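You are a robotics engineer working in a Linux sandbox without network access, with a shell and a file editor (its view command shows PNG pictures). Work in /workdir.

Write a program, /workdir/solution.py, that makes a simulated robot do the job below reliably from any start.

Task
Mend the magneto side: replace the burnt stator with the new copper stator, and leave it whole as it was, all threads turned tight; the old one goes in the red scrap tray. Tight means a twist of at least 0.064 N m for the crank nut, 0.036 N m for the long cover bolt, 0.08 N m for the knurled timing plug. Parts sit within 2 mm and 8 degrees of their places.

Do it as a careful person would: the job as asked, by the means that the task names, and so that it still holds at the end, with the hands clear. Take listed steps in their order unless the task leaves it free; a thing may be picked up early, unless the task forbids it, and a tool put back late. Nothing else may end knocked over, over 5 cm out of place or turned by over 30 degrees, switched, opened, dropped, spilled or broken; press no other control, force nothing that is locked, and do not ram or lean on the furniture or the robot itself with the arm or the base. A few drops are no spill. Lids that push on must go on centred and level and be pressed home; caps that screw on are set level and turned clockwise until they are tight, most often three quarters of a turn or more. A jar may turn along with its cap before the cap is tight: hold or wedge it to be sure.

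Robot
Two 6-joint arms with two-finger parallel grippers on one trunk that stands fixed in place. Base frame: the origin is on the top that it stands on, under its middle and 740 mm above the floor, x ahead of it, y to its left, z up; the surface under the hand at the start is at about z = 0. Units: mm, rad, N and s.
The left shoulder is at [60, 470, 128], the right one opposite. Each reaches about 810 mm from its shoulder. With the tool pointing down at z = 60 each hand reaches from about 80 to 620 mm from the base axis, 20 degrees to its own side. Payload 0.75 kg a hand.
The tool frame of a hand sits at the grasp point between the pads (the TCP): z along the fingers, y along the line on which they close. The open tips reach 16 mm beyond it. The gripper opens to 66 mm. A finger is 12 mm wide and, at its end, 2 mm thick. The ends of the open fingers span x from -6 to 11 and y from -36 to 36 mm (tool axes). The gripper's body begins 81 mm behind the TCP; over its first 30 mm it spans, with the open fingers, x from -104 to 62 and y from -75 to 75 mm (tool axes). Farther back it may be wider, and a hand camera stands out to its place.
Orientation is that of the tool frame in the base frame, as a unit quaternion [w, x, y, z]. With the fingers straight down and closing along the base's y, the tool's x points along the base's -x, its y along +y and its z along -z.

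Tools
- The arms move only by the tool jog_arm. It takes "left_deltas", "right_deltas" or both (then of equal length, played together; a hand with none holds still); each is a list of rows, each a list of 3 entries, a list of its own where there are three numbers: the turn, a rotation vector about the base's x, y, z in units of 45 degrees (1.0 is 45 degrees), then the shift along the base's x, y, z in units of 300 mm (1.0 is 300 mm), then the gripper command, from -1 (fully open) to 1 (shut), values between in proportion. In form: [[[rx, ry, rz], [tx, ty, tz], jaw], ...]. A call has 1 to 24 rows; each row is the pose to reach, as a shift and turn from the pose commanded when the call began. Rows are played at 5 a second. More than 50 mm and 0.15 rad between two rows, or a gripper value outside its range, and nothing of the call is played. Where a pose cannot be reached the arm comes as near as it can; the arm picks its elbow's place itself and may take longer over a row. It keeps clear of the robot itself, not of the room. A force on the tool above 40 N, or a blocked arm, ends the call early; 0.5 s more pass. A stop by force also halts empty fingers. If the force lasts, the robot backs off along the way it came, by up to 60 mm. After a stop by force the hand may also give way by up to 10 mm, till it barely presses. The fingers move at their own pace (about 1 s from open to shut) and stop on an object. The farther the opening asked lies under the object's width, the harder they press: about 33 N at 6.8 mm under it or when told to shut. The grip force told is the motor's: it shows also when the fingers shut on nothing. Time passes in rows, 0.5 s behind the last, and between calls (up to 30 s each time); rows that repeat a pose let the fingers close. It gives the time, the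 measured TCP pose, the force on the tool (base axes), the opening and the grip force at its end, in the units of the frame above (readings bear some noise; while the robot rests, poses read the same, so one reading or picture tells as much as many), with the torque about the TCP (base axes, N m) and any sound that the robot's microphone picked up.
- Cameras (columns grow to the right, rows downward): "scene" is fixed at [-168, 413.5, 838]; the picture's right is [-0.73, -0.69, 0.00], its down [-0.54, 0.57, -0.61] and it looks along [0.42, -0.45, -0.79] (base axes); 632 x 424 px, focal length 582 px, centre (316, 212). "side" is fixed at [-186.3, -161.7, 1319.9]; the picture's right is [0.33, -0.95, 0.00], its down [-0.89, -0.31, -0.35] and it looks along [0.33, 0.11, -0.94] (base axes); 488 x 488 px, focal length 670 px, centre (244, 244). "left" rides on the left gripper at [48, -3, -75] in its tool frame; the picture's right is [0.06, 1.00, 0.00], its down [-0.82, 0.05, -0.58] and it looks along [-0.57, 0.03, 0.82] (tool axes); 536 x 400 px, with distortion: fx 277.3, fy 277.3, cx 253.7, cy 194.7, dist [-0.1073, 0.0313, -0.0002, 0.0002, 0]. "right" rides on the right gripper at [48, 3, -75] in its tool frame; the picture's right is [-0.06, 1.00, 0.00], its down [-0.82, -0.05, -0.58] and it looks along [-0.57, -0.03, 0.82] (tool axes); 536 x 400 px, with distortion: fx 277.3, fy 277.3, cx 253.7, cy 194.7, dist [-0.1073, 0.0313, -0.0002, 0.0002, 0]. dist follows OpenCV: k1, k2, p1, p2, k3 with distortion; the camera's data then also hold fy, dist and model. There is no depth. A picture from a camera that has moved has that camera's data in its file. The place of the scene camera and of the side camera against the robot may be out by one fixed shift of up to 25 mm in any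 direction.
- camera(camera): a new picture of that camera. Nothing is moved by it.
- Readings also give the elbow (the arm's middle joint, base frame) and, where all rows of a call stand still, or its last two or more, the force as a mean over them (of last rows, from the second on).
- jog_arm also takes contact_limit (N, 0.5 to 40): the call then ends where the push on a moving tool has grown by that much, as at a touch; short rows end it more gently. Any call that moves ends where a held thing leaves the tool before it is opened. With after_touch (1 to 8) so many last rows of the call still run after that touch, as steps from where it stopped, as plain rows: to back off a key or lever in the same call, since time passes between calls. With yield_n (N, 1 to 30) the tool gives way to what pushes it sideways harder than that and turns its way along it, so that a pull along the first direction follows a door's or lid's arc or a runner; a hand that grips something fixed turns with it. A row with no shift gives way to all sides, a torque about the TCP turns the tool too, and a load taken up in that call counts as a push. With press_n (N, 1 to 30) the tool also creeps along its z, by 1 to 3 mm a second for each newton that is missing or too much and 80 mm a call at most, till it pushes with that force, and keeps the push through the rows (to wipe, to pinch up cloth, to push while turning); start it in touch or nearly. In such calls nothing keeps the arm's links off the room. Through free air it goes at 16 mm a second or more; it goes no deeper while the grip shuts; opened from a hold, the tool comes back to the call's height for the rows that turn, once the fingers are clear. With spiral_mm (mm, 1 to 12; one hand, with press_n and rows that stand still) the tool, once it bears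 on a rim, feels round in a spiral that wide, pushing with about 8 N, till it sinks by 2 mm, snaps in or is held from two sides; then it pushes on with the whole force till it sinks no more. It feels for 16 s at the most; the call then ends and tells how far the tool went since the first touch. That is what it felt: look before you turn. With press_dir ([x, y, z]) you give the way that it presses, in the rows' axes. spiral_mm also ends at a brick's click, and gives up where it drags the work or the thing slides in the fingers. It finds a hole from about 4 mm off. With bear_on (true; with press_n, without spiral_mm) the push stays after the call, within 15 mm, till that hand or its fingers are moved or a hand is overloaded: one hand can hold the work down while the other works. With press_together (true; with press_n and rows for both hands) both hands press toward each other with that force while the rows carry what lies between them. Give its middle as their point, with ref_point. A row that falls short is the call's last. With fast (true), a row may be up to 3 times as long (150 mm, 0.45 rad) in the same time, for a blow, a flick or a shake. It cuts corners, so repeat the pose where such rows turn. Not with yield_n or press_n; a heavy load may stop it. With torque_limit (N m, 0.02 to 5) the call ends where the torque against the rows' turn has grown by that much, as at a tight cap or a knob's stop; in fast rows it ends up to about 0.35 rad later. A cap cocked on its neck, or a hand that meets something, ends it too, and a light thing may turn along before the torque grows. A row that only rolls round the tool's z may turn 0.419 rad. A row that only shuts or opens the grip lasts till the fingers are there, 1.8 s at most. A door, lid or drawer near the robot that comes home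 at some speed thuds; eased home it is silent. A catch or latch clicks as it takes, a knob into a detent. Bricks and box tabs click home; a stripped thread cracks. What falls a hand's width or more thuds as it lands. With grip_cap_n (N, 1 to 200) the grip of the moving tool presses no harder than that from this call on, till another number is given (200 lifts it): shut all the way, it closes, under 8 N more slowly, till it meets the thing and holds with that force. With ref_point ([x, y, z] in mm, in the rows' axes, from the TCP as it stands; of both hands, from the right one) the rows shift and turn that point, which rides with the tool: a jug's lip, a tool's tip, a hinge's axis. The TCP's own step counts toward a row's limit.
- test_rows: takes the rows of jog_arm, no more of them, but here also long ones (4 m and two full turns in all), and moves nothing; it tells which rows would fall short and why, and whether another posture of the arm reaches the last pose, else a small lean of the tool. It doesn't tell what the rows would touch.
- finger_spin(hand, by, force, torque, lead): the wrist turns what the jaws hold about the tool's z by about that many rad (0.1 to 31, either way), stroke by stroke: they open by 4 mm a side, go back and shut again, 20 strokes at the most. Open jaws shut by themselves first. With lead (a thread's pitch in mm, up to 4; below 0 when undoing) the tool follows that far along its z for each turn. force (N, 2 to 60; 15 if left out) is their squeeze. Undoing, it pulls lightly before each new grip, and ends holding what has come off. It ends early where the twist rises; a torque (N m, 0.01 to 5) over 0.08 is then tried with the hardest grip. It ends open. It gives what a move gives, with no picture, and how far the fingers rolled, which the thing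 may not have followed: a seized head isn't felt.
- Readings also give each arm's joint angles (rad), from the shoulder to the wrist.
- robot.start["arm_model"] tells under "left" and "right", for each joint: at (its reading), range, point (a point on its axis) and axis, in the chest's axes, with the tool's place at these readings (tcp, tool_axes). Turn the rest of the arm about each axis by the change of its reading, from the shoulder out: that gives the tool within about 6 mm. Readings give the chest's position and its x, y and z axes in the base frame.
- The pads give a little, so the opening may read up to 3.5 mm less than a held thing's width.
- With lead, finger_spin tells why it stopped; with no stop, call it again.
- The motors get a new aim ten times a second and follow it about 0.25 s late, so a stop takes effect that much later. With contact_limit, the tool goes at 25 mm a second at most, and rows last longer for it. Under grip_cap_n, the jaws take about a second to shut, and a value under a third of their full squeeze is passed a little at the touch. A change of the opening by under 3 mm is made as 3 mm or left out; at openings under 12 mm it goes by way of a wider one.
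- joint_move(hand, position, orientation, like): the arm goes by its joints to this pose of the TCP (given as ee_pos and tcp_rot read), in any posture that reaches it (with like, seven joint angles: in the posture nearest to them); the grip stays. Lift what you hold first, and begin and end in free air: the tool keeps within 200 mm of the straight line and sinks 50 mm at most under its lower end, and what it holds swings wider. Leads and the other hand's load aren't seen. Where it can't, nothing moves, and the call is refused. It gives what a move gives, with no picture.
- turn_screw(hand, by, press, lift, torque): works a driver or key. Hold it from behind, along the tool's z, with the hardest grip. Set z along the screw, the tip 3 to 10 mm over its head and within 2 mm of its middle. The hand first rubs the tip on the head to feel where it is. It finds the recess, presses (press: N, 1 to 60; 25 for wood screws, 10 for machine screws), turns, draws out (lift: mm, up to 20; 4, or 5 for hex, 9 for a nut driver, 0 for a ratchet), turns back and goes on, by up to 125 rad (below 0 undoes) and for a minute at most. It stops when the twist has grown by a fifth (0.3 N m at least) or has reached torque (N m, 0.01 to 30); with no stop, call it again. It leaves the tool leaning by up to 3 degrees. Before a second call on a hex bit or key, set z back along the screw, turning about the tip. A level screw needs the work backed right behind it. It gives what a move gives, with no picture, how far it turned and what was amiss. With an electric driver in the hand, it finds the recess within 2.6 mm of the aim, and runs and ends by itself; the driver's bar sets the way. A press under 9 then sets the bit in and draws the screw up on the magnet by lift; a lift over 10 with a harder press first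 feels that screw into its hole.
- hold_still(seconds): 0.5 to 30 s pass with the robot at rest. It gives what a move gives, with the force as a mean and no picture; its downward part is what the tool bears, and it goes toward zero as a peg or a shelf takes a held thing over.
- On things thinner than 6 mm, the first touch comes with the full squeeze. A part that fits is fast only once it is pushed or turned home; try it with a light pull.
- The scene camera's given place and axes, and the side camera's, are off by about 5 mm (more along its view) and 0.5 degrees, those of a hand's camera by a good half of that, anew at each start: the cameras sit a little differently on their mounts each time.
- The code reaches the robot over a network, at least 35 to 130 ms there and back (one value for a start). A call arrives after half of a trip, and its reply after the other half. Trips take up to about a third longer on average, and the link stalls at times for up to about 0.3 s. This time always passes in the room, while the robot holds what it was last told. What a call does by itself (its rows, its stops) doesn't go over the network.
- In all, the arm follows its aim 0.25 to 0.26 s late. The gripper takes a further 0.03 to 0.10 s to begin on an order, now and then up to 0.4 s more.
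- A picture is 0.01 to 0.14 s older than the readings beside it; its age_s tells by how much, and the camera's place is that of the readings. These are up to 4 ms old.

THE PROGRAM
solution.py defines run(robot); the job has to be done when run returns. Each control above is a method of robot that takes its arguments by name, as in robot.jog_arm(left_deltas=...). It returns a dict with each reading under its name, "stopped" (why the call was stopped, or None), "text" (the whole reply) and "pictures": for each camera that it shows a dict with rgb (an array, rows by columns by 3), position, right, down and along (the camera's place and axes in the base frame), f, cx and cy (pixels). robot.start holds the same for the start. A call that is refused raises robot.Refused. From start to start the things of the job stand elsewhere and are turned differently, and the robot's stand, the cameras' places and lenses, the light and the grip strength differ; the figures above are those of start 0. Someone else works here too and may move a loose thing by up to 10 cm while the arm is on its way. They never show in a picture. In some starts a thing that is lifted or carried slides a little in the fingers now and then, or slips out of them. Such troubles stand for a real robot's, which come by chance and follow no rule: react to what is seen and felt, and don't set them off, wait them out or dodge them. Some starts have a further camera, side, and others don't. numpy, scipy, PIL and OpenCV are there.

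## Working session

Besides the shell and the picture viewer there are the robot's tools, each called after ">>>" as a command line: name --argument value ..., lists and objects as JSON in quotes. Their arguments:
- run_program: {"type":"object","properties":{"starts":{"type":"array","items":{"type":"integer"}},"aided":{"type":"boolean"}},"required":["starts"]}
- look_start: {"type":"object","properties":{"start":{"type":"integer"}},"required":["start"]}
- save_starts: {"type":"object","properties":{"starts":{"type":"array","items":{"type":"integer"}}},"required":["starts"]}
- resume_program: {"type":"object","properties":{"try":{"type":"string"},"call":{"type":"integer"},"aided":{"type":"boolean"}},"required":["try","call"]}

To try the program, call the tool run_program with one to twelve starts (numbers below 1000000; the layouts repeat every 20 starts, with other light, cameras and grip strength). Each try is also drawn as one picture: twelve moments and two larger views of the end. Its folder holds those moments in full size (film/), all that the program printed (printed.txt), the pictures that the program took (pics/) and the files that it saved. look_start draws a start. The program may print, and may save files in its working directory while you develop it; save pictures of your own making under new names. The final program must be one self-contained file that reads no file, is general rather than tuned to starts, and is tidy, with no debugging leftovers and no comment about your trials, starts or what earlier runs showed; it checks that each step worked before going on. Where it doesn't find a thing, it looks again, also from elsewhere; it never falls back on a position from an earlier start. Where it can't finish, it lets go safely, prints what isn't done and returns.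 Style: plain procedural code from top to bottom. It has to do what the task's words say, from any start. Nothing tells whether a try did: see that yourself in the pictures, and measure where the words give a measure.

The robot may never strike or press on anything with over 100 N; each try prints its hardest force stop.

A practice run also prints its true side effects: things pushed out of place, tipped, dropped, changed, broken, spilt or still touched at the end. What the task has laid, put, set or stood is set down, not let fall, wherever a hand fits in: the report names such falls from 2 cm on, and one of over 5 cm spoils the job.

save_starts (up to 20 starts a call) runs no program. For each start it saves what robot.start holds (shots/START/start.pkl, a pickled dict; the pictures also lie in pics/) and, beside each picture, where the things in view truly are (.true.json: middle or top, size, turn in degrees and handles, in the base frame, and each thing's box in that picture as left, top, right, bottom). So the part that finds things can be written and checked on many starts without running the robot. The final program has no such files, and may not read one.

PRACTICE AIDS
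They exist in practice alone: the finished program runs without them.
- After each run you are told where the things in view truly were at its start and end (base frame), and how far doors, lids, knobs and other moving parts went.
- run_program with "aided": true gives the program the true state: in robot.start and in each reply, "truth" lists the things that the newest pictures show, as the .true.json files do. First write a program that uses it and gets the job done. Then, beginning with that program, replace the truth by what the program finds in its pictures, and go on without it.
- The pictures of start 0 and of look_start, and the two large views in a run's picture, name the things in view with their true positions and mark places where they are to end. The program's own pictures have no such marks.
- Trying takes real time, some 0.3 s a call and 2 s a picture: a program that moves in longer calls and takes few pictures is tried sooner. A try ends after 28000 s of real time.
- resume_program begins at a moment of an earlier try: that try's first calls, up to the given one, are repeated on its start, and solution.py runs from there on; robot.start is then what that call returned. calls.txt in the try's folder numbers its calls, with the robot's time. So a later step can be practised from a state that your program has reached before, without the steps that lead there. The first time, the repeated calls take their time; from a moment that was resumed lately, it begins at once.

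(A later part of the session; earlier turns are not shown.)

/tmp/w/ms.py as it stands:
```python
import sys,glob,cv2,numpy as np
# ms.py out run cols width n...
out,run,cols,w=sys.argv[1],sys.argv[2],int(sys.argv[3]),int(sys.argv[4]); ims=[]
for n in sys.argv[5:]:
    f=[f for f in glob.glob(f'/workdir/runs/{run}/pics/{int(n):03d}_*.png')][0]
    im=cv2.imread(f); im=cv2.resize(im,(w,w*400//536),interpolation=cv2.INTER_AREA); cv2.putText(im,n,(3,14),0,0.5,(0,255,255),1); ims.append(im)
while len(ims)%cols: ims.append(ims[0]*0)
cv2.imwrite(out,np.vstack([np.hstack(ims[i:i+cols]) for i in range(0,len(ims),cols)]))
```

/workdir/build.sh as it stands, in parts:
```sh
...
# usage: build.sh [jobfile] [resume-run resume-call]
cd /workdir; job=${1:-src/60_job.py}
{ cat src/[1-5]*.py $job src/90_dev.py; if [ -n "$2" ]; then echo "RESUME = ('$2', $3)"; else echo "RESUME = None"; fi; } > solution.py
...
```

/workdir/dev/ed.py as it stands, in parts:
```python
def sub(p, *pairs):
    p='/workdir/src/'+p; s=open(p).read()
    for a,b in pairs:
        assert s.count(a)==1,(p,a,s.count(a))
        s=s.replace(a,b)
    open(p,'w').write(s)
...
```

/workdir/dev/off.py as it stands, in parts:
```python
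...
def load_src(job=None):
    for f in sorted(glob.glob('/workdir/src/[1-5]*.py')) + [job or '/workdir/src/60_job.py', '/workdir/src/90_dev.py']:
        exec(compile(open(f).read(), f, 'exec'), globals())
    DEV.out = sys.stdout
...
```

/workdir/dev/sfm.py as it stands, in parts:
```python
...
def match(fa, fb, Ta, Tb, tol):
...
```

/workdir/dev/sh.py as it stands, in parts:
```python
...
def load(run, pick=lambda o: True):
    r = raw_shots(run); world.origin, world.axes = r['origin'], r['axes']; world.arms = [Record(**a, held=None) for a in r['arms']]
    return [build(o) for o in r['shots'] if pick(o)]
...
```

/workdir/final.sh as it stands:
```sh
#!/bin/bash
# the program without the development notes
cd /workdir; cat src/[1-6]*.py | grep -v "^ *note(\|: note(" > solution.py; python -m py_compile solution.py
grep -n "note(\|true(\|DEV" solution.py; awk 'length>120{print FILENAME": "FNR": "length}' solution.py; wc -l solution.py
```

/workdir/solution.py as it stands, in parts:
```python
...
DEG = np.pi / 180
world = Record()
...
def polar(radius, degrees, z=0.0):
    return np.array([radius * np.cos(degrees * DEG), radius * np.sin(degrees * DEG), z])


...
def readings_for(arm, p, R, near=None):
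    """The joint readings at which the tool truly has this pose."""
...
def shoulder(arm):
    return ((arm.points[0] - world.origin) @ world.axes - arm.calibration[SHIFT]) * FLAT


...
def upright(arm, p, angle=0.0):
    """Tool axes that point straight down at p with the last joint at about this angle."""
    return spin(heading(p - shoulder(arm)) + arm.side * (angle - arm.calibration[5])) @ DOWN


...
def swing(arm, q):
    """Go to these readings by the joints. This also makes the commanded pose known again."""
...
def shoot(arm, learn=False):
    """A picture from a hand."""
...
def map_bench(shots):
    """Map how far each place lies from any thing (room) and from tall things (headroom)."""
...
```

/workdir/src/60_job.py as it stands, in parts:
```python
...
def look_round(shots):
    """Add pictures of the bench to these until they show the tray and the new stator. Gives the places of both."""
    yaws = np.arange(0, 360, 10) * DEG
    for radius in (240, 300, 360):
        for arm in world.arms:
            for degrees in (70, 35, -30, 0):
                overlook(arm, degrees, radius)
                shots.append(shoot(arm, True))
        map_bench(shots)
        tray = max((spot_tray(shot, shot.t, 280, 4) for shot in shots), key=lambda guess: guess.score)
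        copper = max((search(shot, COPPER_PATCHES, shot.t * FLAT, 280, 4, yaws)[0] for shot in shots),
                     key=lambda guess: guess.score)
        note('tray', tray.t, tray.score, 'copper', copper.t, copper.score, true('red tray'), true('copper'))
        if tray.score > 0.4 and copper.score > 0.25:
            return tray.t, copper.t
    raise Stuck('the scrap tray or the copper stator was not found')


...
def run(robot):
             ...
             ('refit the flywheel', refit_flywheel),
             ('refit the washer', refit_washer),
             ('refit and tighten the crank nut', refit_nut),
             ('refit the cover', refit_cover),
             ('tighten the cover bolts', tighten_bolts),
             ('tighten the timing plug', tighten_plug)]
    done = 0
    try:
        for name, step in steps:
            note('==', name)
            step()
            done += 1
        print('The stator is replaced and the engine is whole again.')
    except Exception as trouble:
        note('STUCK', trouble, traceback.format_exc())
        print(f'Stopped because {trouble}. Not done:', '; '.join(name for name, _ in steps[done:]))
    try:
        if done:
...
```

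View /workdir/runs/077_start2019/film.png

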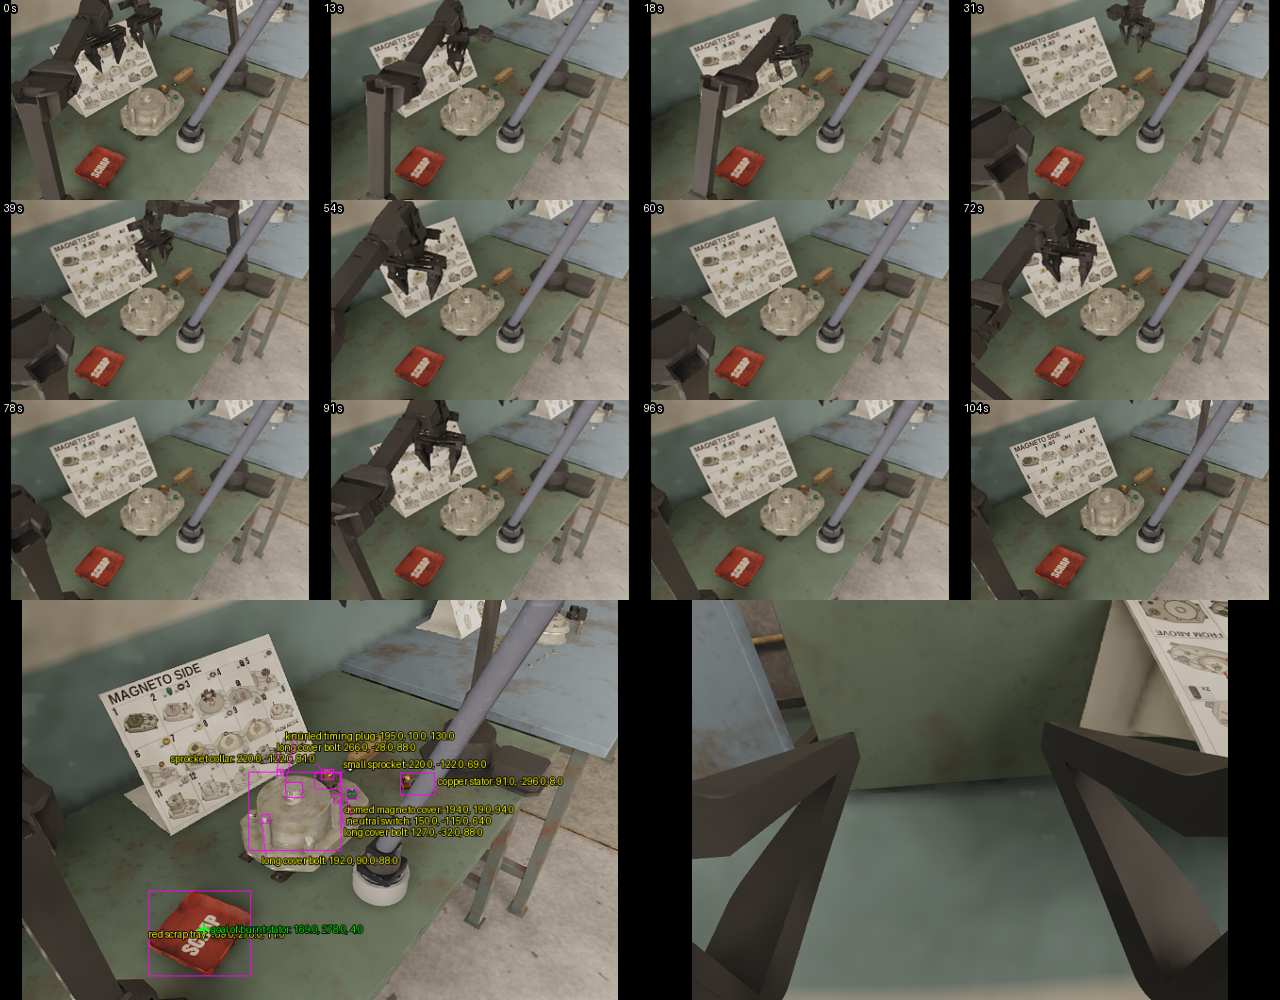

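```bash
cd /workdir; python /tmp/w/ms.py /tmp/m.png 077_start2019 3 400 44 46 48 53 55 58 72 74 79; cat src/40_calib.py | sed -n 1,152p; cat dev/sh.py | head -60
```

```text
# ---------------------------------------------------------------- finding the engine and calibrating the arms

FREE_SIGHT = np.array([-np.sin(15 * DEG), 0, np.cos(15 * DEG)])
# Views of the engine: the point looked at, the distance, the roll and the outward lean in degrees.
CALIBRATION_VIEWS = [((0, -40, 60), 330, 0, 10), ((0, -20, 60), 300, -0.6, 30), ((5, -30, 60), 280, -1.3, 0),
                     ((5, -30, 60), 280, 1.3, 0), ((10, -50, 60), 230, 0.6, 0), ((0, -10, 60), 240, 2.6, 0),
                     ((0, -10, 60), 240, -2.6, 0)]


def overlook(arm, degrees, radius=240, z=320):
    """Swing to a high place on the arm's own side, at this bearing from straight ahead toward the middle."""
    p = shoulder(arm) + polar(radius, -arm.side * degrees, z) @ world.axes
    swing(arm, readings_for(arm, p, upright(arm, p)))


def leaning(arm, p, R):
    """These tool axes, leant outward as far as it takes to keep the elbow well bent at p."""
    across = np.cross(UP, p - shoulder(arm)) / reach(arm, p)
    for degrees in range(0, 60, 2):
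        leant = turn(-across * degrees * DEG) @ R
        if stretch(arm, p, leant) < 570:
            break
    return leant


def view_pose(arm, target, distance, angle, lean=0):
    """A tool pose whose camera sees the target in the part of its picture that is free of the fingers."""
    across = np.cross(UP, target - shoulder(arm)) / reach(arm, target)
    for degrees in range(lean, 60, 2):
        R = turn(-across * degrees * DEG) @ upright(arm, target, angle)
        p = target - R @ (distance * FREE_SIGHT + arm.lens_t)
        if np.allclose(leaning(arm, p, R), R):
            break
    return p, R


def engine_in(shot, near, radius, yaws):
    """The closed engine in a picture whose own place and lean are known only roughly."""
    edges = [(rows, material, 12 * weight) for rows, material, weight in edge_patches(closed_engine_outline)]
    fits = []
    for about_x, about_y in product((0, -4, 4), (0, -4, 4)):
        R = turn([about_x * DEG, about_y * DEG, 0])
        righted = Record(**{**vars(shot), 'R': R.T @ shot.R, 't': shot.t @ R})
        for guess in search(righted, ENGINE_PATCHES + edges, near, radius, 3, yaws * DEG, 2):
            scale = shot.focal[0] / np.linalg.norm(shot.t - guess.t)
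            spread, ranges = [15, 15, 15] + [0.01 if scale < 0.85 else 0.06] * 2 + [0.06], (8, 6, 4, 3, 2, 2)
            fits.append(fit(shot, closed_engine_outline, R @ guess.R, R @ guess.t, spread, ranges))
            if fits[-1].share > 0.85:
                return fits[-1]
    return max(fits, key=lambda found: found.count)


def find_engine(start):
    """Set the frame of all places on the engine, from the first picture that shows it."""
    def pictures():
        yield from (fixed_shot(picture, name) for name, picture in start['pictures'].items() if 'dist' not in picture)
        for arm in world.arms:
            overlook(arm, 0)
        yield fixed_shot(call('camera', camera='scene')['pictures']['scene'], 'scene')
        for arm in world.arms:
            for degrees in (40, 70):
                overlook(arm, degrees, 400)
                yield shoot(arm, True)
            overlook(arm, 0)

    for shot in pictures():
        found = engine_in(shot, np.array([250.0, 0, 0]), 250, np.arange(0, 360, 3))
        if found.share > 0.75 and found.count > 100:
            world.origin, world.axes = found.t * FLAT, spin(heading(found.R[:, 0]))
            return
    raise Stuck('the engine was not found')


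def sight_engine(arm):
    """Take a picture, fit the engine in it and let that improve the arm's calibration. None if it does not fit."""
    shot = shoot(arm, len(arm.views) < 6)
    guess, spread, least_share = Record(R=np.eye(3), t=np.zeros(3)), [5] * 3 + [0.03] * 3, 0.55
    if len(arm.views) < 4:
        guess, least_share = engine_in(shot, np.zeros(3), 90, np.arange(-12, 13, 2)), 0.72
    found = fit(shot, world.outline, guess.R, guess.t, spread, (5, 3, 2, 2))
    note('sight', arm.name, len(arm.views), found.count, round(found.share, 2), found.t, turn_vector(found.R) / DEG)
    if found.count < 45 or found.share < least_share:
        return None
    doubt = np.linalg.inv(found.information + np.diag(1 / np.array(spread) ** 2)) * 2
    whitener = np.linalg.inv(np.linalg.cholesky(doubt + np.diag([0.25 ** 2] * 3 + [0.0012 ** 2] * 3)))
    arm.views.append((arm.q, shot.R.T @ found.R, (found.t - shot.t) @ shot.R, whitener))
    recalibrate(arm)
    return shot


def recalibrate(arm):
    """Find the calibration with which all views, and above all the newest, put the engine at the origin."""
    def misses(calibration):
        rows = []
        for q, R_seen, t_seen, whitener in arm.views:
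            R, t = lens_pose(arm, q, calibration)
            rows.append(whitener @ np.r_[R @ t_seen + t, turn_vector(R @ R_seen)])
        return np.array(rows)

    for round_ in range(4):
        miss = misses(arm.calibration)
        J = np.array([(misses(arm.calibration + 1e-4 * step) - miss).ravel() / 1e-4 for step in np.diag(arm.spread)]).T
        weight = np.repeat(1 / (1 + (miss ** 2).sum(1) / 25 * (round_ > 0)), 6)
        weight[-6:] *= max(1, len(miss) / 3)
        strayed = (arm.calibration - arm.expected) / arm.spread
        step = np.linalg.solve(J.T @ (J * weight[:, None]) + np.eye(18), J.T @ (weight * miss.ravel()) + strayed)
        arm.calibration = arm.calibration - step * arm.spread


def measure_fingers(arm, shots):
    """Views of the engine do not tell how far the fingertips lie before the camera; their own edges do."""
    shifts = []
    for shot in shots:
        shot = Record(**{**vars(shot), 'clear': np.ones_like(shot.clear)})
        shot.R, shot.t = turn(arm.calibration[LENS_TURN]) @ arm.lens_R, arm.lens_t + arm.calibration[LENS_SHIFT]
        fits = [fit(shot, finger_outline(shot.width), np.eye(3), z * UP, [0.5, 0.5, 4] + [1e-4] * 3, (5, 3, 2))
                for z in (-5, 0, 5)]
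        best = max(fits, key=lambda found: found.count)
        if best.share > 0.6:
            shifts.append(best.t)
    note('fingers', arm.name, len(shifts), np.median(shifts, 0), np.std(shifts, 0))
    if not shifts:
        raise Stuck(f'the {arm.name} camera does not show its fingers')
    arm.expected[8], arm.spread[8] = arm.calibration[8] - np.median(shifts, 0)[2], 0.05
    recalibrate(arm)


def calibrate(arm):
    """Look at the engine from several sides until the arm's errors are known. Gives the pictures."""
    shots = []
    for attempt in range(2):
        for target, distance, angle, lean in CALIBRATION_VIEWS:
            p, R = view_pose(arm, np.array(target) + attempt * 20 * UP, distance, angle, lean)
            if clears_pole(p, R):
                swing(arm, readings_for(arm, p, R))
                shots.append(sight_engine(arm))
        shots = [shot for shot in shots if shot]
        if len(shots) >= 6:
            measure_fingers(arm, shots)
            return shots
    raise Stuck(f'the {arm.name} camera does not get a clear view of the engine')


def begin(robot):
    world.robot, world.outline, world.snapped = robot, closed_engine_outline, False
    world.origin, world.axes, world.gains, world.tints = np.zeros(3), np.eye(3), {}, {}
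    world.arms = [make_arm(robot.start, name) for name in ('left', 'right')]
    take_readings(robot.start)
    for arm in world.arms:
        swing(arm, arm.q)


exec(open('/workdir/dev/off.py').read()); load_src()
def raw_shots(run):
    """replay a run with its own program and keep each hand picture with its pose"""
    os.makedirs('/tmp/shots', exist_ok=True); cache = f'/tmp/shots/{run}.pkl'
    if os.path.exists(cache): return pickle.load(open(cache, 'rb'))
    G = {}; exec(compile(open(f'/workdir/runs/{run}/solution.py').read(), run, 'exec'), G)
    out = []; _s = G['shoot']; D = G['DEV']; D.out = open('/dev/null', 'w'); W = G['world']
    def sh(arm, *a, **k):
        s = _s(arm, *a, **k); pic = D.last['pictures'][arm.name]
        out.append(dict(call=D.calls, picture=pic, arm=arm.name, R=s.R, t=s.t, tool=G['pose'](arm), width=arm.width, truth=D.truth, crank=D.crank,
            held=arm.held and arm.held.name, grip=arm.held and (arm.held.grip.R, arm.held.grip.p), tints=list(W.tints[arm.name]), gains=getattr(W, "gains", {}).get(arm.name, np.ones(3, np.float32)), caller=sys._getframe(1).f_code.co_name, q=arm.q, nviews=len(arm.views), _arm=arm))
        return s
    G['shoot'] = sh; _m = G['map_bench']
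    def mb(*a, **k):
        for o in out: o['R'], o['t'] = G['lens_pose'](o['_arm'], o['q'], o['_arm'].calibration); o['tool'] = G['pose'](o['_arm'], o['q']); o['survey'] = True
        return _m(*a, **k)
    G['map_bench'] = mb
    try: G['real_run'](G['DevRobot'](None, (run, 10**6)))
    except G['DevEnd']: pass
    for o in out: del o['_arm']
    res = dict(shots=out, origin=W.origin, axes=W.axes, arms=[{k: v for k, v in vars(a).items() if k != 'held'} for a in W.arms])
    pickle.dump(res, open(cache, 'wb')); return res
def build(o):
    world.tints = {o["arm"]: list(o["tints"])}; world.gains = {o["arm"]: o.get("gains", np.ones(3, np.float32))}
    s = make_shot(o['picture'], o['arm'], o['R'], o['t'], False); s.width = o['width']; s.tool = o['tool']; mask_fingers(s, *o['tool'], 7 if o['nviews'] > 5 else 21)
    s.truth, s.call, s.caller, s.held, s.grip, s.crank, s.q, s.rgb = o['truth'], o['call'], o['caller'], o['held'], o['grip'], o['crank'], o['q'], np.array(o['picture']['rgb'], np.uint8)
    s.survey = o.get('survey', False); s.arm = [a for a in world.arms if a.name == o['arm']][0]; s.name = str(s.call)
    return s
def load(run, pick=lambda o: True):
    r = raw_shots(run); world.origin, world.axes = r['origin'], r['axes']; world.arms = [Record(**a, held=None) for a in r['arms']]
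    return [build(o) for o in r['shots'] if pick(o)]
def tru(s, name):
    t = [t for t in s.truth if name in t['name'] and 'centre' in t]
    return (np.array(t[0]['centre']) - s.crank, (t[0]['yaw'] + 90) * DEG) if t else None
def crop(im, s, t, r, k=2, size=400):
    c = project(s, t) * k; rad = int(r * s.focal[0] / np.linalg.norm(s.t - t) * k * 1.25); im = np.pad(im, ((rad, rad), (rad, rad), (0, 0))); c = c.astype(int) + rad
    c = np.clip(c, rad, np.array(im.shape[1::-1]) - rad - 1)
    return cv2.resize(im[c[1] - rad:c[1] + rad, c[0] - rad:c[0] + rad], (size, size), interpolation=cv2.INTER_CUBIC if 2 * rad < size else cv2.INTER_AREA)
def label(im, text):
    im = np.ascontiguousarray(im); cv2.putText(im, str(text), (3, 14), 0, 0.5, (0, 255, 255), 1); return im
I3 = np.eye(3)
```

View /tmp/m.png

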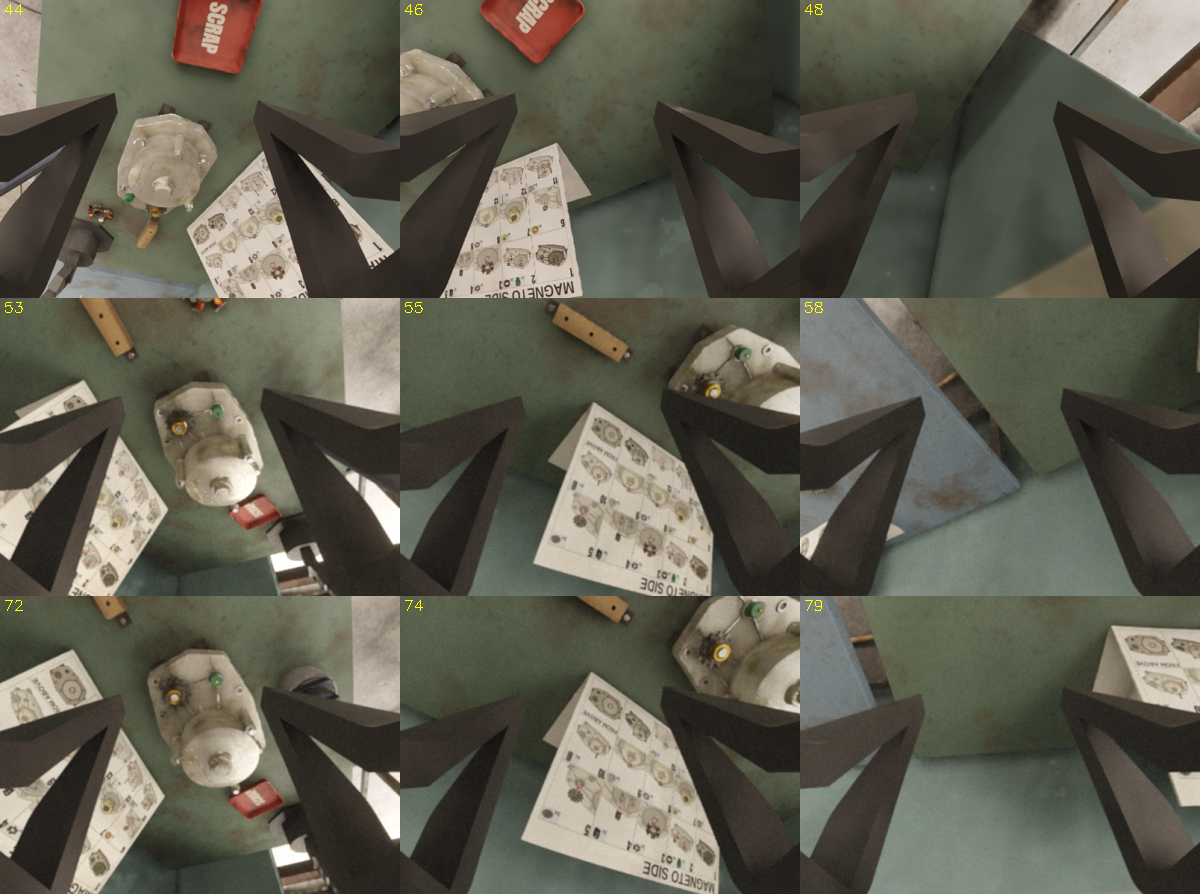

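```bash
cd /workdir; python /tmp/w/ms.py /tmp/m.png 077_start2019 4 320 26 28 30 33 35 37 40 53; for r in runs/0[5-7]*_start*; do [ -f $r/log.txt ] && grep -H "tray .* copper" $r/log.txt | head -3; done | sed 's/runs.//; s/.log.txt//' | awk '{print}' | sed 's/ \+/ /g' | python3 -c "
import sys,re
rows=[]
for l in sys.stdin:
    m=re.match(r'(\S+):\[(\d+).*tray \[(.*?)\] (\S+) copper \[(.*?)\] (\S+)',l)
    if m: rows.append((float(m[6]),float(m[4]),m[1],m[2],m[5]))
rows.sort(); print(len(rows))
for r in rows[:16]: print(r)
print(sorted(r[1] for r in rows)[:8])
"
```

```text
65
(0.35, 0.79, '075_start519', '50', '-103.7 -306.32 0. ')
(0.35, 0.98, '075_start513', '50', ' -53.08 -304.1 0. ')
(0.38, 0.99, '076_start533', '50', ' -57.41 -300.99 0. ')
(0.43, 0.83, '075_start511', '50', ' -82.89 -279.16 0. ')
(0.43, 0.94, '057_start507', '50', '-168.52 -161.18 0. ')
(0.43, 0.96, '076_start532', '50', '-168.32 -232.57 0. ')
(0.44, 0.55, '057_start505', '50', '-140.75 -208.9 0. ')
(0.47, 0.55, '057_start509', '50', '-160.14 -306.22 0. ')
(0.47, 0.89, '076_start531', '50', ' -82.04 -274.06 0. ')
(0.48, 0.56, '076_start529', '50', '-160. -308.27 0. ')
(0.51, 0.84, '056_start411', '50', ' -81.99 -279.24 0. ')
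(0.51, 0.94, '067_start2007', '50', '-167.47 -162.9 0. ')
(0.54, 0.51, '056_start409', '50', '-162.19 -307.27 0. ')
(0.54, 0.55, '050_start1009', '50', '-161.47 -304.61 0. ')
(0.54, 0.67, '075_start515', '50', ' -95.4 -280.4 0. ')
(0.54, 0.96, '076_start527', '50', '-171.13 -161.82 0. ')
[0.51, 0.55, 0.55, 0.55, 0.55, 0.55, 0.56, 0.58]
```

View /tmp/m.png

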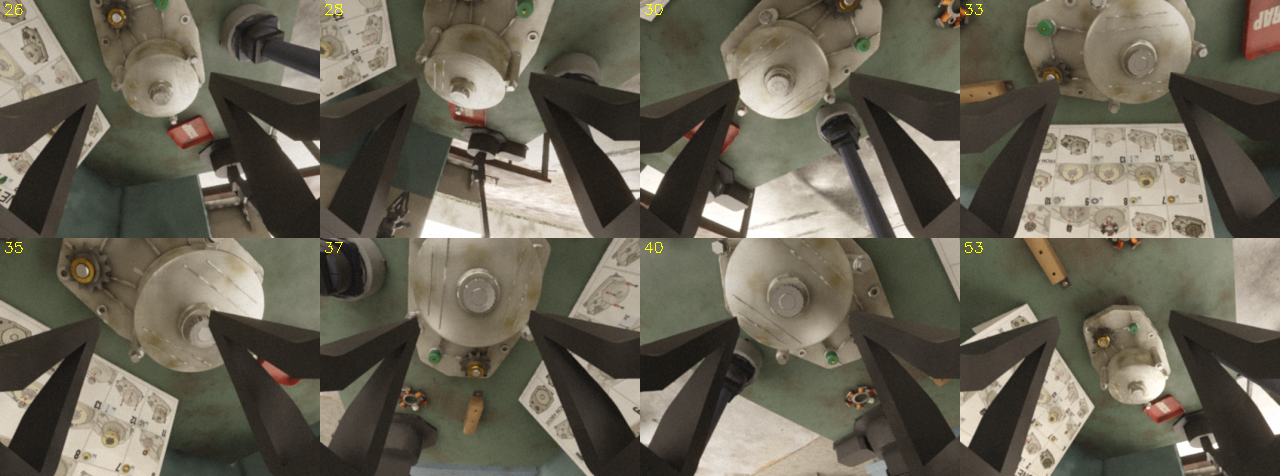

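```bash
cd /workdir; cat > /tmp/w/e.py <<'EOF'
exec(open('dev/ed.py').read())
sub('40_calib.py',
("""def overlook(arm, degrees, radius=240, z=320):
    \"\"\"Swing to a high place on the arm's own side, at this bearing from straight ahead toward the middle.\"\"\"
    p = shoulder(arm) + polar(radius, -arm.side * degrees, z) @ world.axes
    swing(arm, readings_for(arm, p, upright(arm, p)))
""",
"""def overlook(arm, degrees, radius=240, angle=0.0):
    \"\"\"Swing to a high place on the arm's own side, at this bearing from straight ahead toward the middle.\"\"\"
    p = shoulder(arm) + polar(radius, -arm.side * degrees, 320) @ world.axes
    swing(arm, readings_for(arm, p, upright(arm, p, angle)))
"""))
sub('60_job.py',
("""    \"\"\"Add pictures of the bench to these until they show the tray and the new stator. Gives the places of both.\"\"\"
    yaws = np.arange(0, 360, 10) * DEG
    for radius in (240, 300, 360):
        for arm in world.arms:
            for degrees in (70, 35, -30, 0):
                overlook(arm, degrees, radius)
""",
"""    \"\"\"Add pictures of the bench to these until they show the tray and the new stator. Gives the places of both.

    The second round, with the wrists turned, also sees what lies close to the shoulders.
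    \"\"\"
    yaws = np.arange(0, 360, 10) * DEG
    for radius, angle, least_score in ((240, 0, 0.45), (240, -1.5, 0.35), (330, 0, 0.25)):
        for arm in world.arms:
            for degrees in (70, 35, -30, 0):
                overlook(arm, degrees, radius, angle)
"""),
("if tray.score > 0.4 and copper.score > 0.25:", "if tray.score > least_score + 0.15 and copper.score > least_score:"))
EOF
python /tmp/w/e.py; grep -n "overlook(" src/*.py
python - <<'EOF'
s=open('/workdir/src/60_job.py').read()
s=s.replace("(240, 0, 0.45)","(240, 0, 2)")
s=s.replace("        for name, step in steps:\n","        for name, step in steps[:1]:\n")
s=s.replace("        map_bench(shots)\n","        map_bench(shots); np.savez('map%d.npz' % (angle != 0), room=world.room, head=world.headroom)\n")
open('/tmp/w/job_survey.py','w').write(s)
EOF
./build.sh /tmp/w/job_survey.py; grep -n "steps\[:1\]\|savez" solution.py
```

```text
src/40_calib.py:10:def overlook(arm, degrees, radius=240, angle=0.0):
src/40_calib.py:58:            overlook(arm, 0)
src/40_calib.py:62:                overlook(arm, degrees, 400)
src/40_calib.py:64:            overlook(arm, 0)
src/60_job.py:23:                overlook(arm, degrees, radius, angle)
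src/60_job.py:40:        overlook(arm, 0)
src/60_job.py:44:        overlook(arm, 0)
1722:        map_bench(shots); np.savez('map%d.npz' % (angle != 0), room=world.room, head=world.headroom)
1949:        for name, step in steps[:1]:
```

>>> run_program --starts '[2019,553,549,545]' --aided true

```text
start 2019: the program ran to its end; ended at 103 s after 71 calls; force stops 0; side effects: none; picture: runs/078_start2019/film.png
truly, at the start (base frame, mm): small sprocket middle [220.0, -122.0, 69.0], turned -90.0 degrees; domed magneto cover middle [194.0, 19.0, 94.0], turned -90.0 degrees; neutral switch middle [150.0, -115.0, 64.0], turned -90.0 degrees; copper stator middle [91.0, -296.0, 8.0], turned 107.0 degrees; sprocket collar middle [220.0, -122.0, 81.0], turned -90.0 degrees; long cover bolt middle [266.0, -28.0, 88.0], turned -90.0 degrees; long cover bolt middle [192.0, 90.0, 88.0], turned -90.0 degrees; long cover bolt middle [127.0, -32.0, 88.0], turned -90.0 degrees; knurled timing plug middle [195.0, 10.0, 130.0], turned -90.0 degrees; mag scrap top [169.0, 278.0, 4.0], turned -76.0 degrees; leaflet middle [479.0, -59.0, 133.0], turned -95.0 degrees; red scrap tray middle [169.0, 278.0, 11.0], turned -76.0 degrees
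truly, at the end (base frame, mm): small sprocket middle [220.0, -122.0, 69.0], turned -90.0 degrees; domed magneto cover middle [194.0, 19.0, 94.0], turned -90.0 degrees; neutral switch middle [150.0, -115.0, 64.0], turned -90.0 degrees; copper stator middle [91.0, -296.0, 8.0], turned 107.0 degrees; sprocket collar middle [220.0, -122.0, 81.0], turned -90.0 degrees; long cover bolt middle [266.0, -28.0, 88.0], turned -90.0 degrees; long cover bolt middle [192.0, 90.0, 88.0], turned -90.0 degrees; long cover bolt middle [127.0, -32.0, 88.0], turned -90.0 degrees; knurled timing plug middle [195.0, 10.0, 130.0], turned -90.0 degrees; mag scrap top [169.0, 278.0, 4.0], turned -76.0 degrees; red scrap tray middle [169.0, 278.0, 11.0], turned -76.0 degrees
The stator is replaced and the engine is whole again.

start 553: the program ran to its end; ended at 100 s after 71 calls; force stops 0; side effects: none; picture: runs/078_start553/film.png
truly, at the start (base frame, mm): small sprocket middle [220.0, -122.0, 69.0], turned -90.0 degrees; domed magneto cover middle [194.0, 19.0, 94.0], turned -90.0 degrees; neutral switch middle [150.0, -115.0, 64.0], turned -90.0 degrees; copper stator middle [139.0, -290.0, 8.0], turned -44.0 degrees; sprocket collar middle [220.0, -122.0, 81.0], turned -90.0 degrees; long cover bolt middle [266.0, -27.0, 88.0], turned -90.0 degrees; long cover bolt middle [192.0, 90.0, 88.0], turned -90.0 degrees; long cover bolt middle [127.0, -32.0, 88.0], turned -90.0 degrees; knurled timing plug middle [195.0, 10.0, 130.0], turned -90.0 degrees; mag scrap top [283.0, 243.0, 4.0], turned -87.0 degrees; leaflet middle [444.0, -108.0, 133.0], turned -77.0 degrees; red scrap tray middle [283.0, 243.0, 11.0], turned -87.0 degrees
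truly, at the end (base frame, mm): small sprocket middle [220.0, -122.0, 69.0], turned -90.0 degrees; domed magneto cover middle [194.0, 19.0, 94.0], turned -90.0 degrees; neutral switch middle [150.0, -115.0, 64.0], turned -90.0 degrees; copper stator middle [139.0, -290.0, 8.0], turned -44.0 degrees; sprocket collar middle [220.0, -122.0, 81.0], turned -90.0 degrees; long cover bolt middle [266.0, -27.0, 88.0], turned -90.0 degrees; long cover bolt middle [192.0, 90.0, 88.0], turned -90.0 degrees; long cover bolt middle [127.0, -32.0, 88.0], turned -90.0 degrees; knurled timing plug middle [195.0, 10.0, 130.0], turned -90.0 degrees; mag scrap top [283.0, 243.0, 4.0], turned -87.0 degrees; red scrap tray middle [283.0, 243.0, 11.0], turned -87.0 degrees
The stator is replaced and the engine is whole again.

start 549: the program ran to its end; ended at 95 s after 70 calls; force stops 0; side effects: none; picture: runs/078_start549/film.png
truly, at the start (base frame, mm): small sprocket middle [220.0, -72.0, 69.0], turned -90.0 degrees; domed magneto cover middle [194.0, 69.0, 94.0], turned -90.0 degrees; neutral switch middle [150.0, -65.0, 64.0], turned -90.0 degrees; copper stator middle [34.0, -246.0, 8.0], turned -89.0 degrees; sprocket collar middle [220.0, -72.0, 81.0], turned -90.0 degrees; long cover bolt middle [266.0, 22.0, 88.0], turned -90.0 degrees; long cover bolt middle [192.0, 140.0, 88.0], turned -90.0 degrees; long cover bolt middle [127.0, 18.0, 88.0], turned -90.0 degrees; knurled timing plug middle [195.0, 60.0, 130.0], turned -90.0 degrees; mag scrap top [151.0, 307.0, 4.0], turned -79.0 degrees; leaflet middle [463.0, 25.0, 133.0], turned -83.0 degrees; red scrap tray middle [151.0, 307.0, 11.0], turned -79.0 degrees
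truly, at the end (base frame, mm): small sprocket middle [220.0, -72.0, 69.0], turned -90.0 degrees; domed magneto cover middle [194.0, 69.0, 94.0], turned -90.0 degrees; neutral switch middle [150.0, -65.0, 64.0], turned -90.0 degrees; copper stator middle [34.0, -246.0, 8.0], turned -89.0 degrees; sprocket collar middle [220.0, -72.0, 81.0], turned -90.0 degrees; long cover bolt middle [266.0, 22.0, 88.0], turned -90.0 degrees; long cover bolt middle [192.0, 140.0, 88.0], turned -90.0 degrees; long cover bolt middle [127.0, 18.0, 88.0], turned -90.0 degrees; knurled timing plug middle [195.0, 60.0, 130.0], turned -90.0 degrees; mag scrap top [151.0, 307.0, 4.0], turned -79.0 degrees; red scrap tray middle [151.0, 307.0, 11.0], turned -79.0 degrees
The stator is replaced and the engine is whole again.

start 545: the program ran to its end; ended at 94 s after 71 calls; force stops 0; side effects: none; picture: runs/078_start545/film.png
truly, at the start (base frame, mm): small sprocket middle [270.0, -72.0, 69.0], turned -90.0 degrees; domed magneto cover middle [244.0, 69.0, 94.0], turned -90.0 degrees; neutral switch middle [200.0, -65.0, 64.0], turned -90.0 degrees; copper stator middle [102.0, -146.0, 8.0], turned 169.0 degrees; sprocket collar middle [270.0, -72.0, 81.0], turned -90.0 degrees; long cover bolt middle [316.0, 22.0, 88.0], turned -90.0 degrees; long cover bolt middle [242.0, 140.0, 88.0], turned -90.0 degrees; long cover bolt middle [177.0, 18.0, 88.0], turned -90.0 degrees; knurled timing plug middle [245.0, 60.0, 130.0], turned -90.0 degrees; mag scrap top [214.0, 325.0, 4.0], turned -75.0 degrees; red scrap tray middle [214.0, 325.0, 11.0], turned -75.0 degrees; leaflet middle [459.0, 62.0, 133.0], turned -93.0 degrees
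truly, at the end (base frame, mm): small sprocket middle [270.0, -72.0, 69.0], turned -90.0 degrees; domed magneto cover middle [244.0, 69.0, 94.0], turned -90.0 degrees; neutral switch middle [200.0, -65.0, 64.0], turned -90.0 degrees; copper stator middle [102.0, -146.0, 8.0], turned 169.0 degrees; sprocket collar middle [270.0, -72.0, 81.0], turned -90.0 degrees; long cover bolt middle [316.0, 22.0, 88.0], turned -90.0 degrees; long cover bolt middle [242.0, 140.0, 88.0], turned -90.0 degrees; long cover bolt middle [177.0, 18.0, 88.0], turned -90.0 degrees; knurled timing plug middle [245.0, 60.0, 130.0], turned -90.0 degrees; mag scrap top [214.0, 325.0, 4.0], turned -75.0 degrees; red scrap tray middle [214.0, 325.0, 11.0], turned -75.0 degrees
The stator is replaced and the engine is whole again.
```

```bash
cd /workdir; for r in runs/078_*; do echo $r; grep "tray\|spots\|REFUSED\|STOP" $r/log.txt | sed 's/ \+/ /g' | cut -c1-190; done; python - <<'EOF'
import numpy as np, cv2, glob
rows=[]
for k in (0,1):
    row=[]
    for r in sorted(glob.glob('/workdir/runs/078_*')):
        f=glob.glob(r+'/**/map%d.npz'%k, recursive=True)[0]; d=np.load(f)
        im=np.dstack([np.clip(d['head']*1.2,0,255)*(d['room']>0), np.clip(d['room']*2.5+40*(d['room']>0),0,255), 160*(d['head']==0)]).astype(np.uint8)
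        row.append(cv2.resize(im[::-1,::-1][55:225,15:295],None,fx=1.15,fy=1.15,interpolation=cv2.INTER_NEAREST))
    rows.append(np.hstack(row))
top=np.vstack(rows)
ims=[cv2.resize(cv2.imread(f),(top.shape[1]//4,240),interpolation=cv2.INTER_AREA) for f in [sorted(glob.glob('/workdir/runs/078_start2019/pics/*_left.png'))[-4],sorted(glob.glob('/workdir/runs/078_start2019/pics/*_left.png'))[-3]]+sorted(glob.glob('/workdir/runs/078_start2019/pics/*_right.png'))[-4:-2]]
b=np.hstack(ims); cv2.imwrite('/tmp/m.png',np.vstack([top[:,:b.shape[1]],b]))
EOF
```

```text
runs/078_start2019
[50 67] tray [-25.56 258.57 0. ] 0.72 copper [-139.95 -278.22 0. ] 0.25 T[-26, 268, 11] y14 t0 T[-104, -306, 8] y-163 t0
[66 84] tray [-25.2 269.37 0. ] 0.97 copper [-103.59 -304.4 0. ] 0.51 T[-26, 268, 11] y14 t0 T[-104, -306, 8] y-163 t0
[66 84] spots left -5.52 flywheel [-165. 150.] washer [ 95. 160.] crank nut [155. 235.] cover [235. 430.]
runs/078_start545
[50 62] tray [-25.65 257.08 0. ] 0.56 copper [-142.08 -207.58 0. ] 0.63 T[-31, 265, 11] y15 t0 T[-143, -206, 8] y-101 t0
[66 79] tray [-34.16 264.56 0. ] 0.93 copper [-142.08 -207.58 0. ] 0.63 T[-31, 265, 11] y15 t0 T[-143, -206, 8] y-101 t0
[66 79] spots left -8.53 crank nut [-175. 140.] washer [-165. 60.] flywheel [170. 335.] cover [ 40. 460.]
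runs/078_start549
[50 65] tray [-39.76 241.58 0. ] 0.64 copper [-157.94 -304.52 0. ] 0.47 T[-44, 247, 11] y11 t0 T[-161, -306, 8] y1 t0
[66 82] tray [-43.27 247.38 0. ] 0.95 copper [-159.56 -305.31 0. ] 0.65 T[-44, 247, 11] y11 t0 T[-161, -306, 8] y1 t0
[66 82] spots left -9.45 crank nut [-190. 125.] washer [140. 275.] flywheel [255. 295.] cover [180. 460.]
runs/078_start553
[50 65] tray [ 84.93 233.82 0. ] 0.98 copper [ -55.21 -300.61 0. ] 0.47 T[88, 233, 11] y3 t0 T[-56, -300, 8] y46 t0
[66 82] tray [ 84.93 233.82 0. ] 0.98 copper [ -57.16 -300.55 0. ] 0.58 T[88, 233, 11] y3 t0 T[-56, -300, 8] y46 t0
[66 82] spots left -10.68 washer [-140. 180.] crank nut [-60. 190.] cover [275. 255.] flywheel [-230. 250.]
```

View /tmp/m.png

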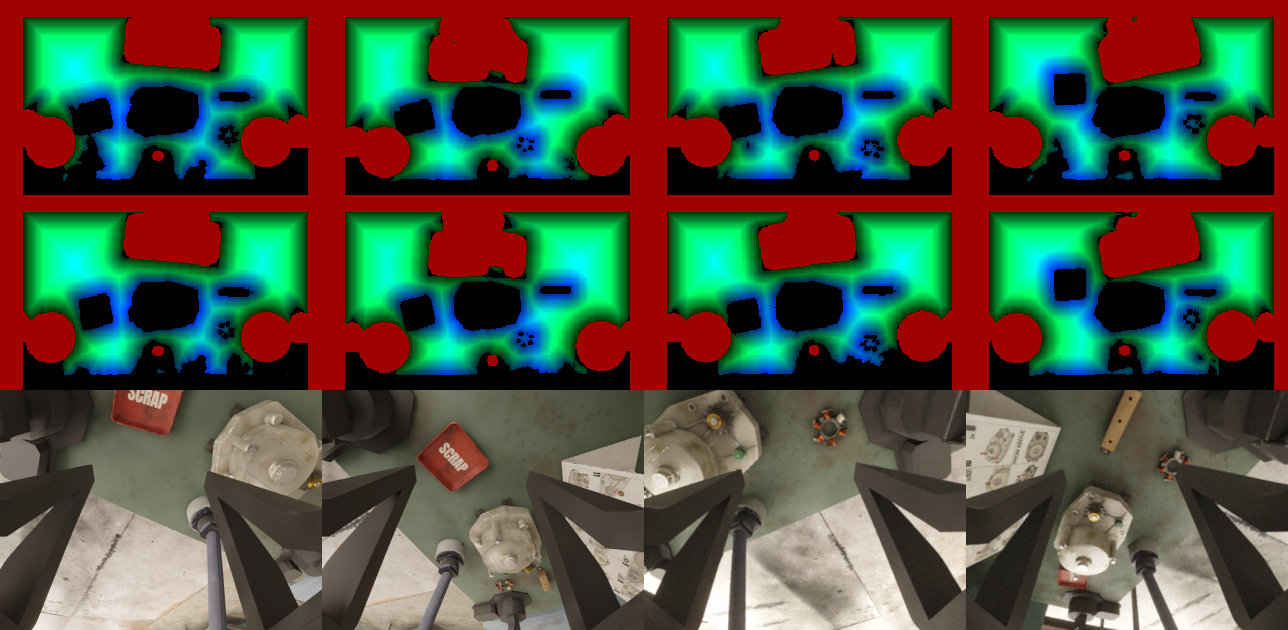

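```bash
cd /workdir; cat > /tmp/w/e.py <<'EOF'
exec(open('dev/ed.py').read())
sub('60_job.py',
("""    The second round, with the wrists turned, also sees what lies close to the shoulders.
""", """    With its wrist turned, a hand also sees what lies close to its shoulder.
"""),
("""    for radius, angle, least_score in ((240, 0, 0.45), (240, -1.5, 0.35), (330, 0, 0.25)):
        for arm in world.arms:
            for degrees in (70, 35, -30, 0):
                overlook(arm, degrees, radius, angle)
                shots.append(shoot(arm, True))
""",
"""    for radius, least_score in ((240, 0.35), (320, 0.25)):
        for arm, angle, degrees in product(world.arms, (-1.5, 0), (70, 35, -30, 0)):
            overlook(arm, degrees, radius, angle)
            shots.append(shoot(arm, True))
"""))
EOF
python /tmp/w/e.py; sed -n 14,36p src/60_job.py; ./final.sh; cp solution.py /tmp/final_079.py
```

```text
def look_round(shots):
    """Add pictures of the bench to these until they show the tray and the new stator. Gives the places of both.

    With its wrist turned, a hand also sees what lies close to its shoulder.
    """
    yaws = np.arange(0, 360, 10) * DEG
    for radius, least_score in ((240, 0.35), (320, 0.25)):
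        for arm, angle, degrees in product(world.arms, (-1.5, 0), (70, 35, -30, 0)):
            overlook(arm, degrees, radius, angle)
            shots.append(shoot(arm, True))
        map_bench(shots)
        tray = max((spot_tray(shot, shot.t, 280, 4) for shot in shots), key=lambda guess: guess.score)
        copper = max((search(shot, COPPER_PATCHES, shot.t * FLAT, 280, 4, yaws)[0] for shot in shots),
                     key=lambda guess: guess.score)
        note('tray', tray.t, tray.score, 'copper', copper.t, copper.score, true('red tray'), true('copper'))
        if tray.score > least_score + 0.15 and copper.score > least_score:
            return tray.t, copper.t
    raise Stuck('the scrap tray or the copper stator was not found')


def survey(robot):
    """Calibrate the arms, map the bench, find the tray and the new stator and choose places for the parts."""
    begin(robot)
1933 solution.py
```

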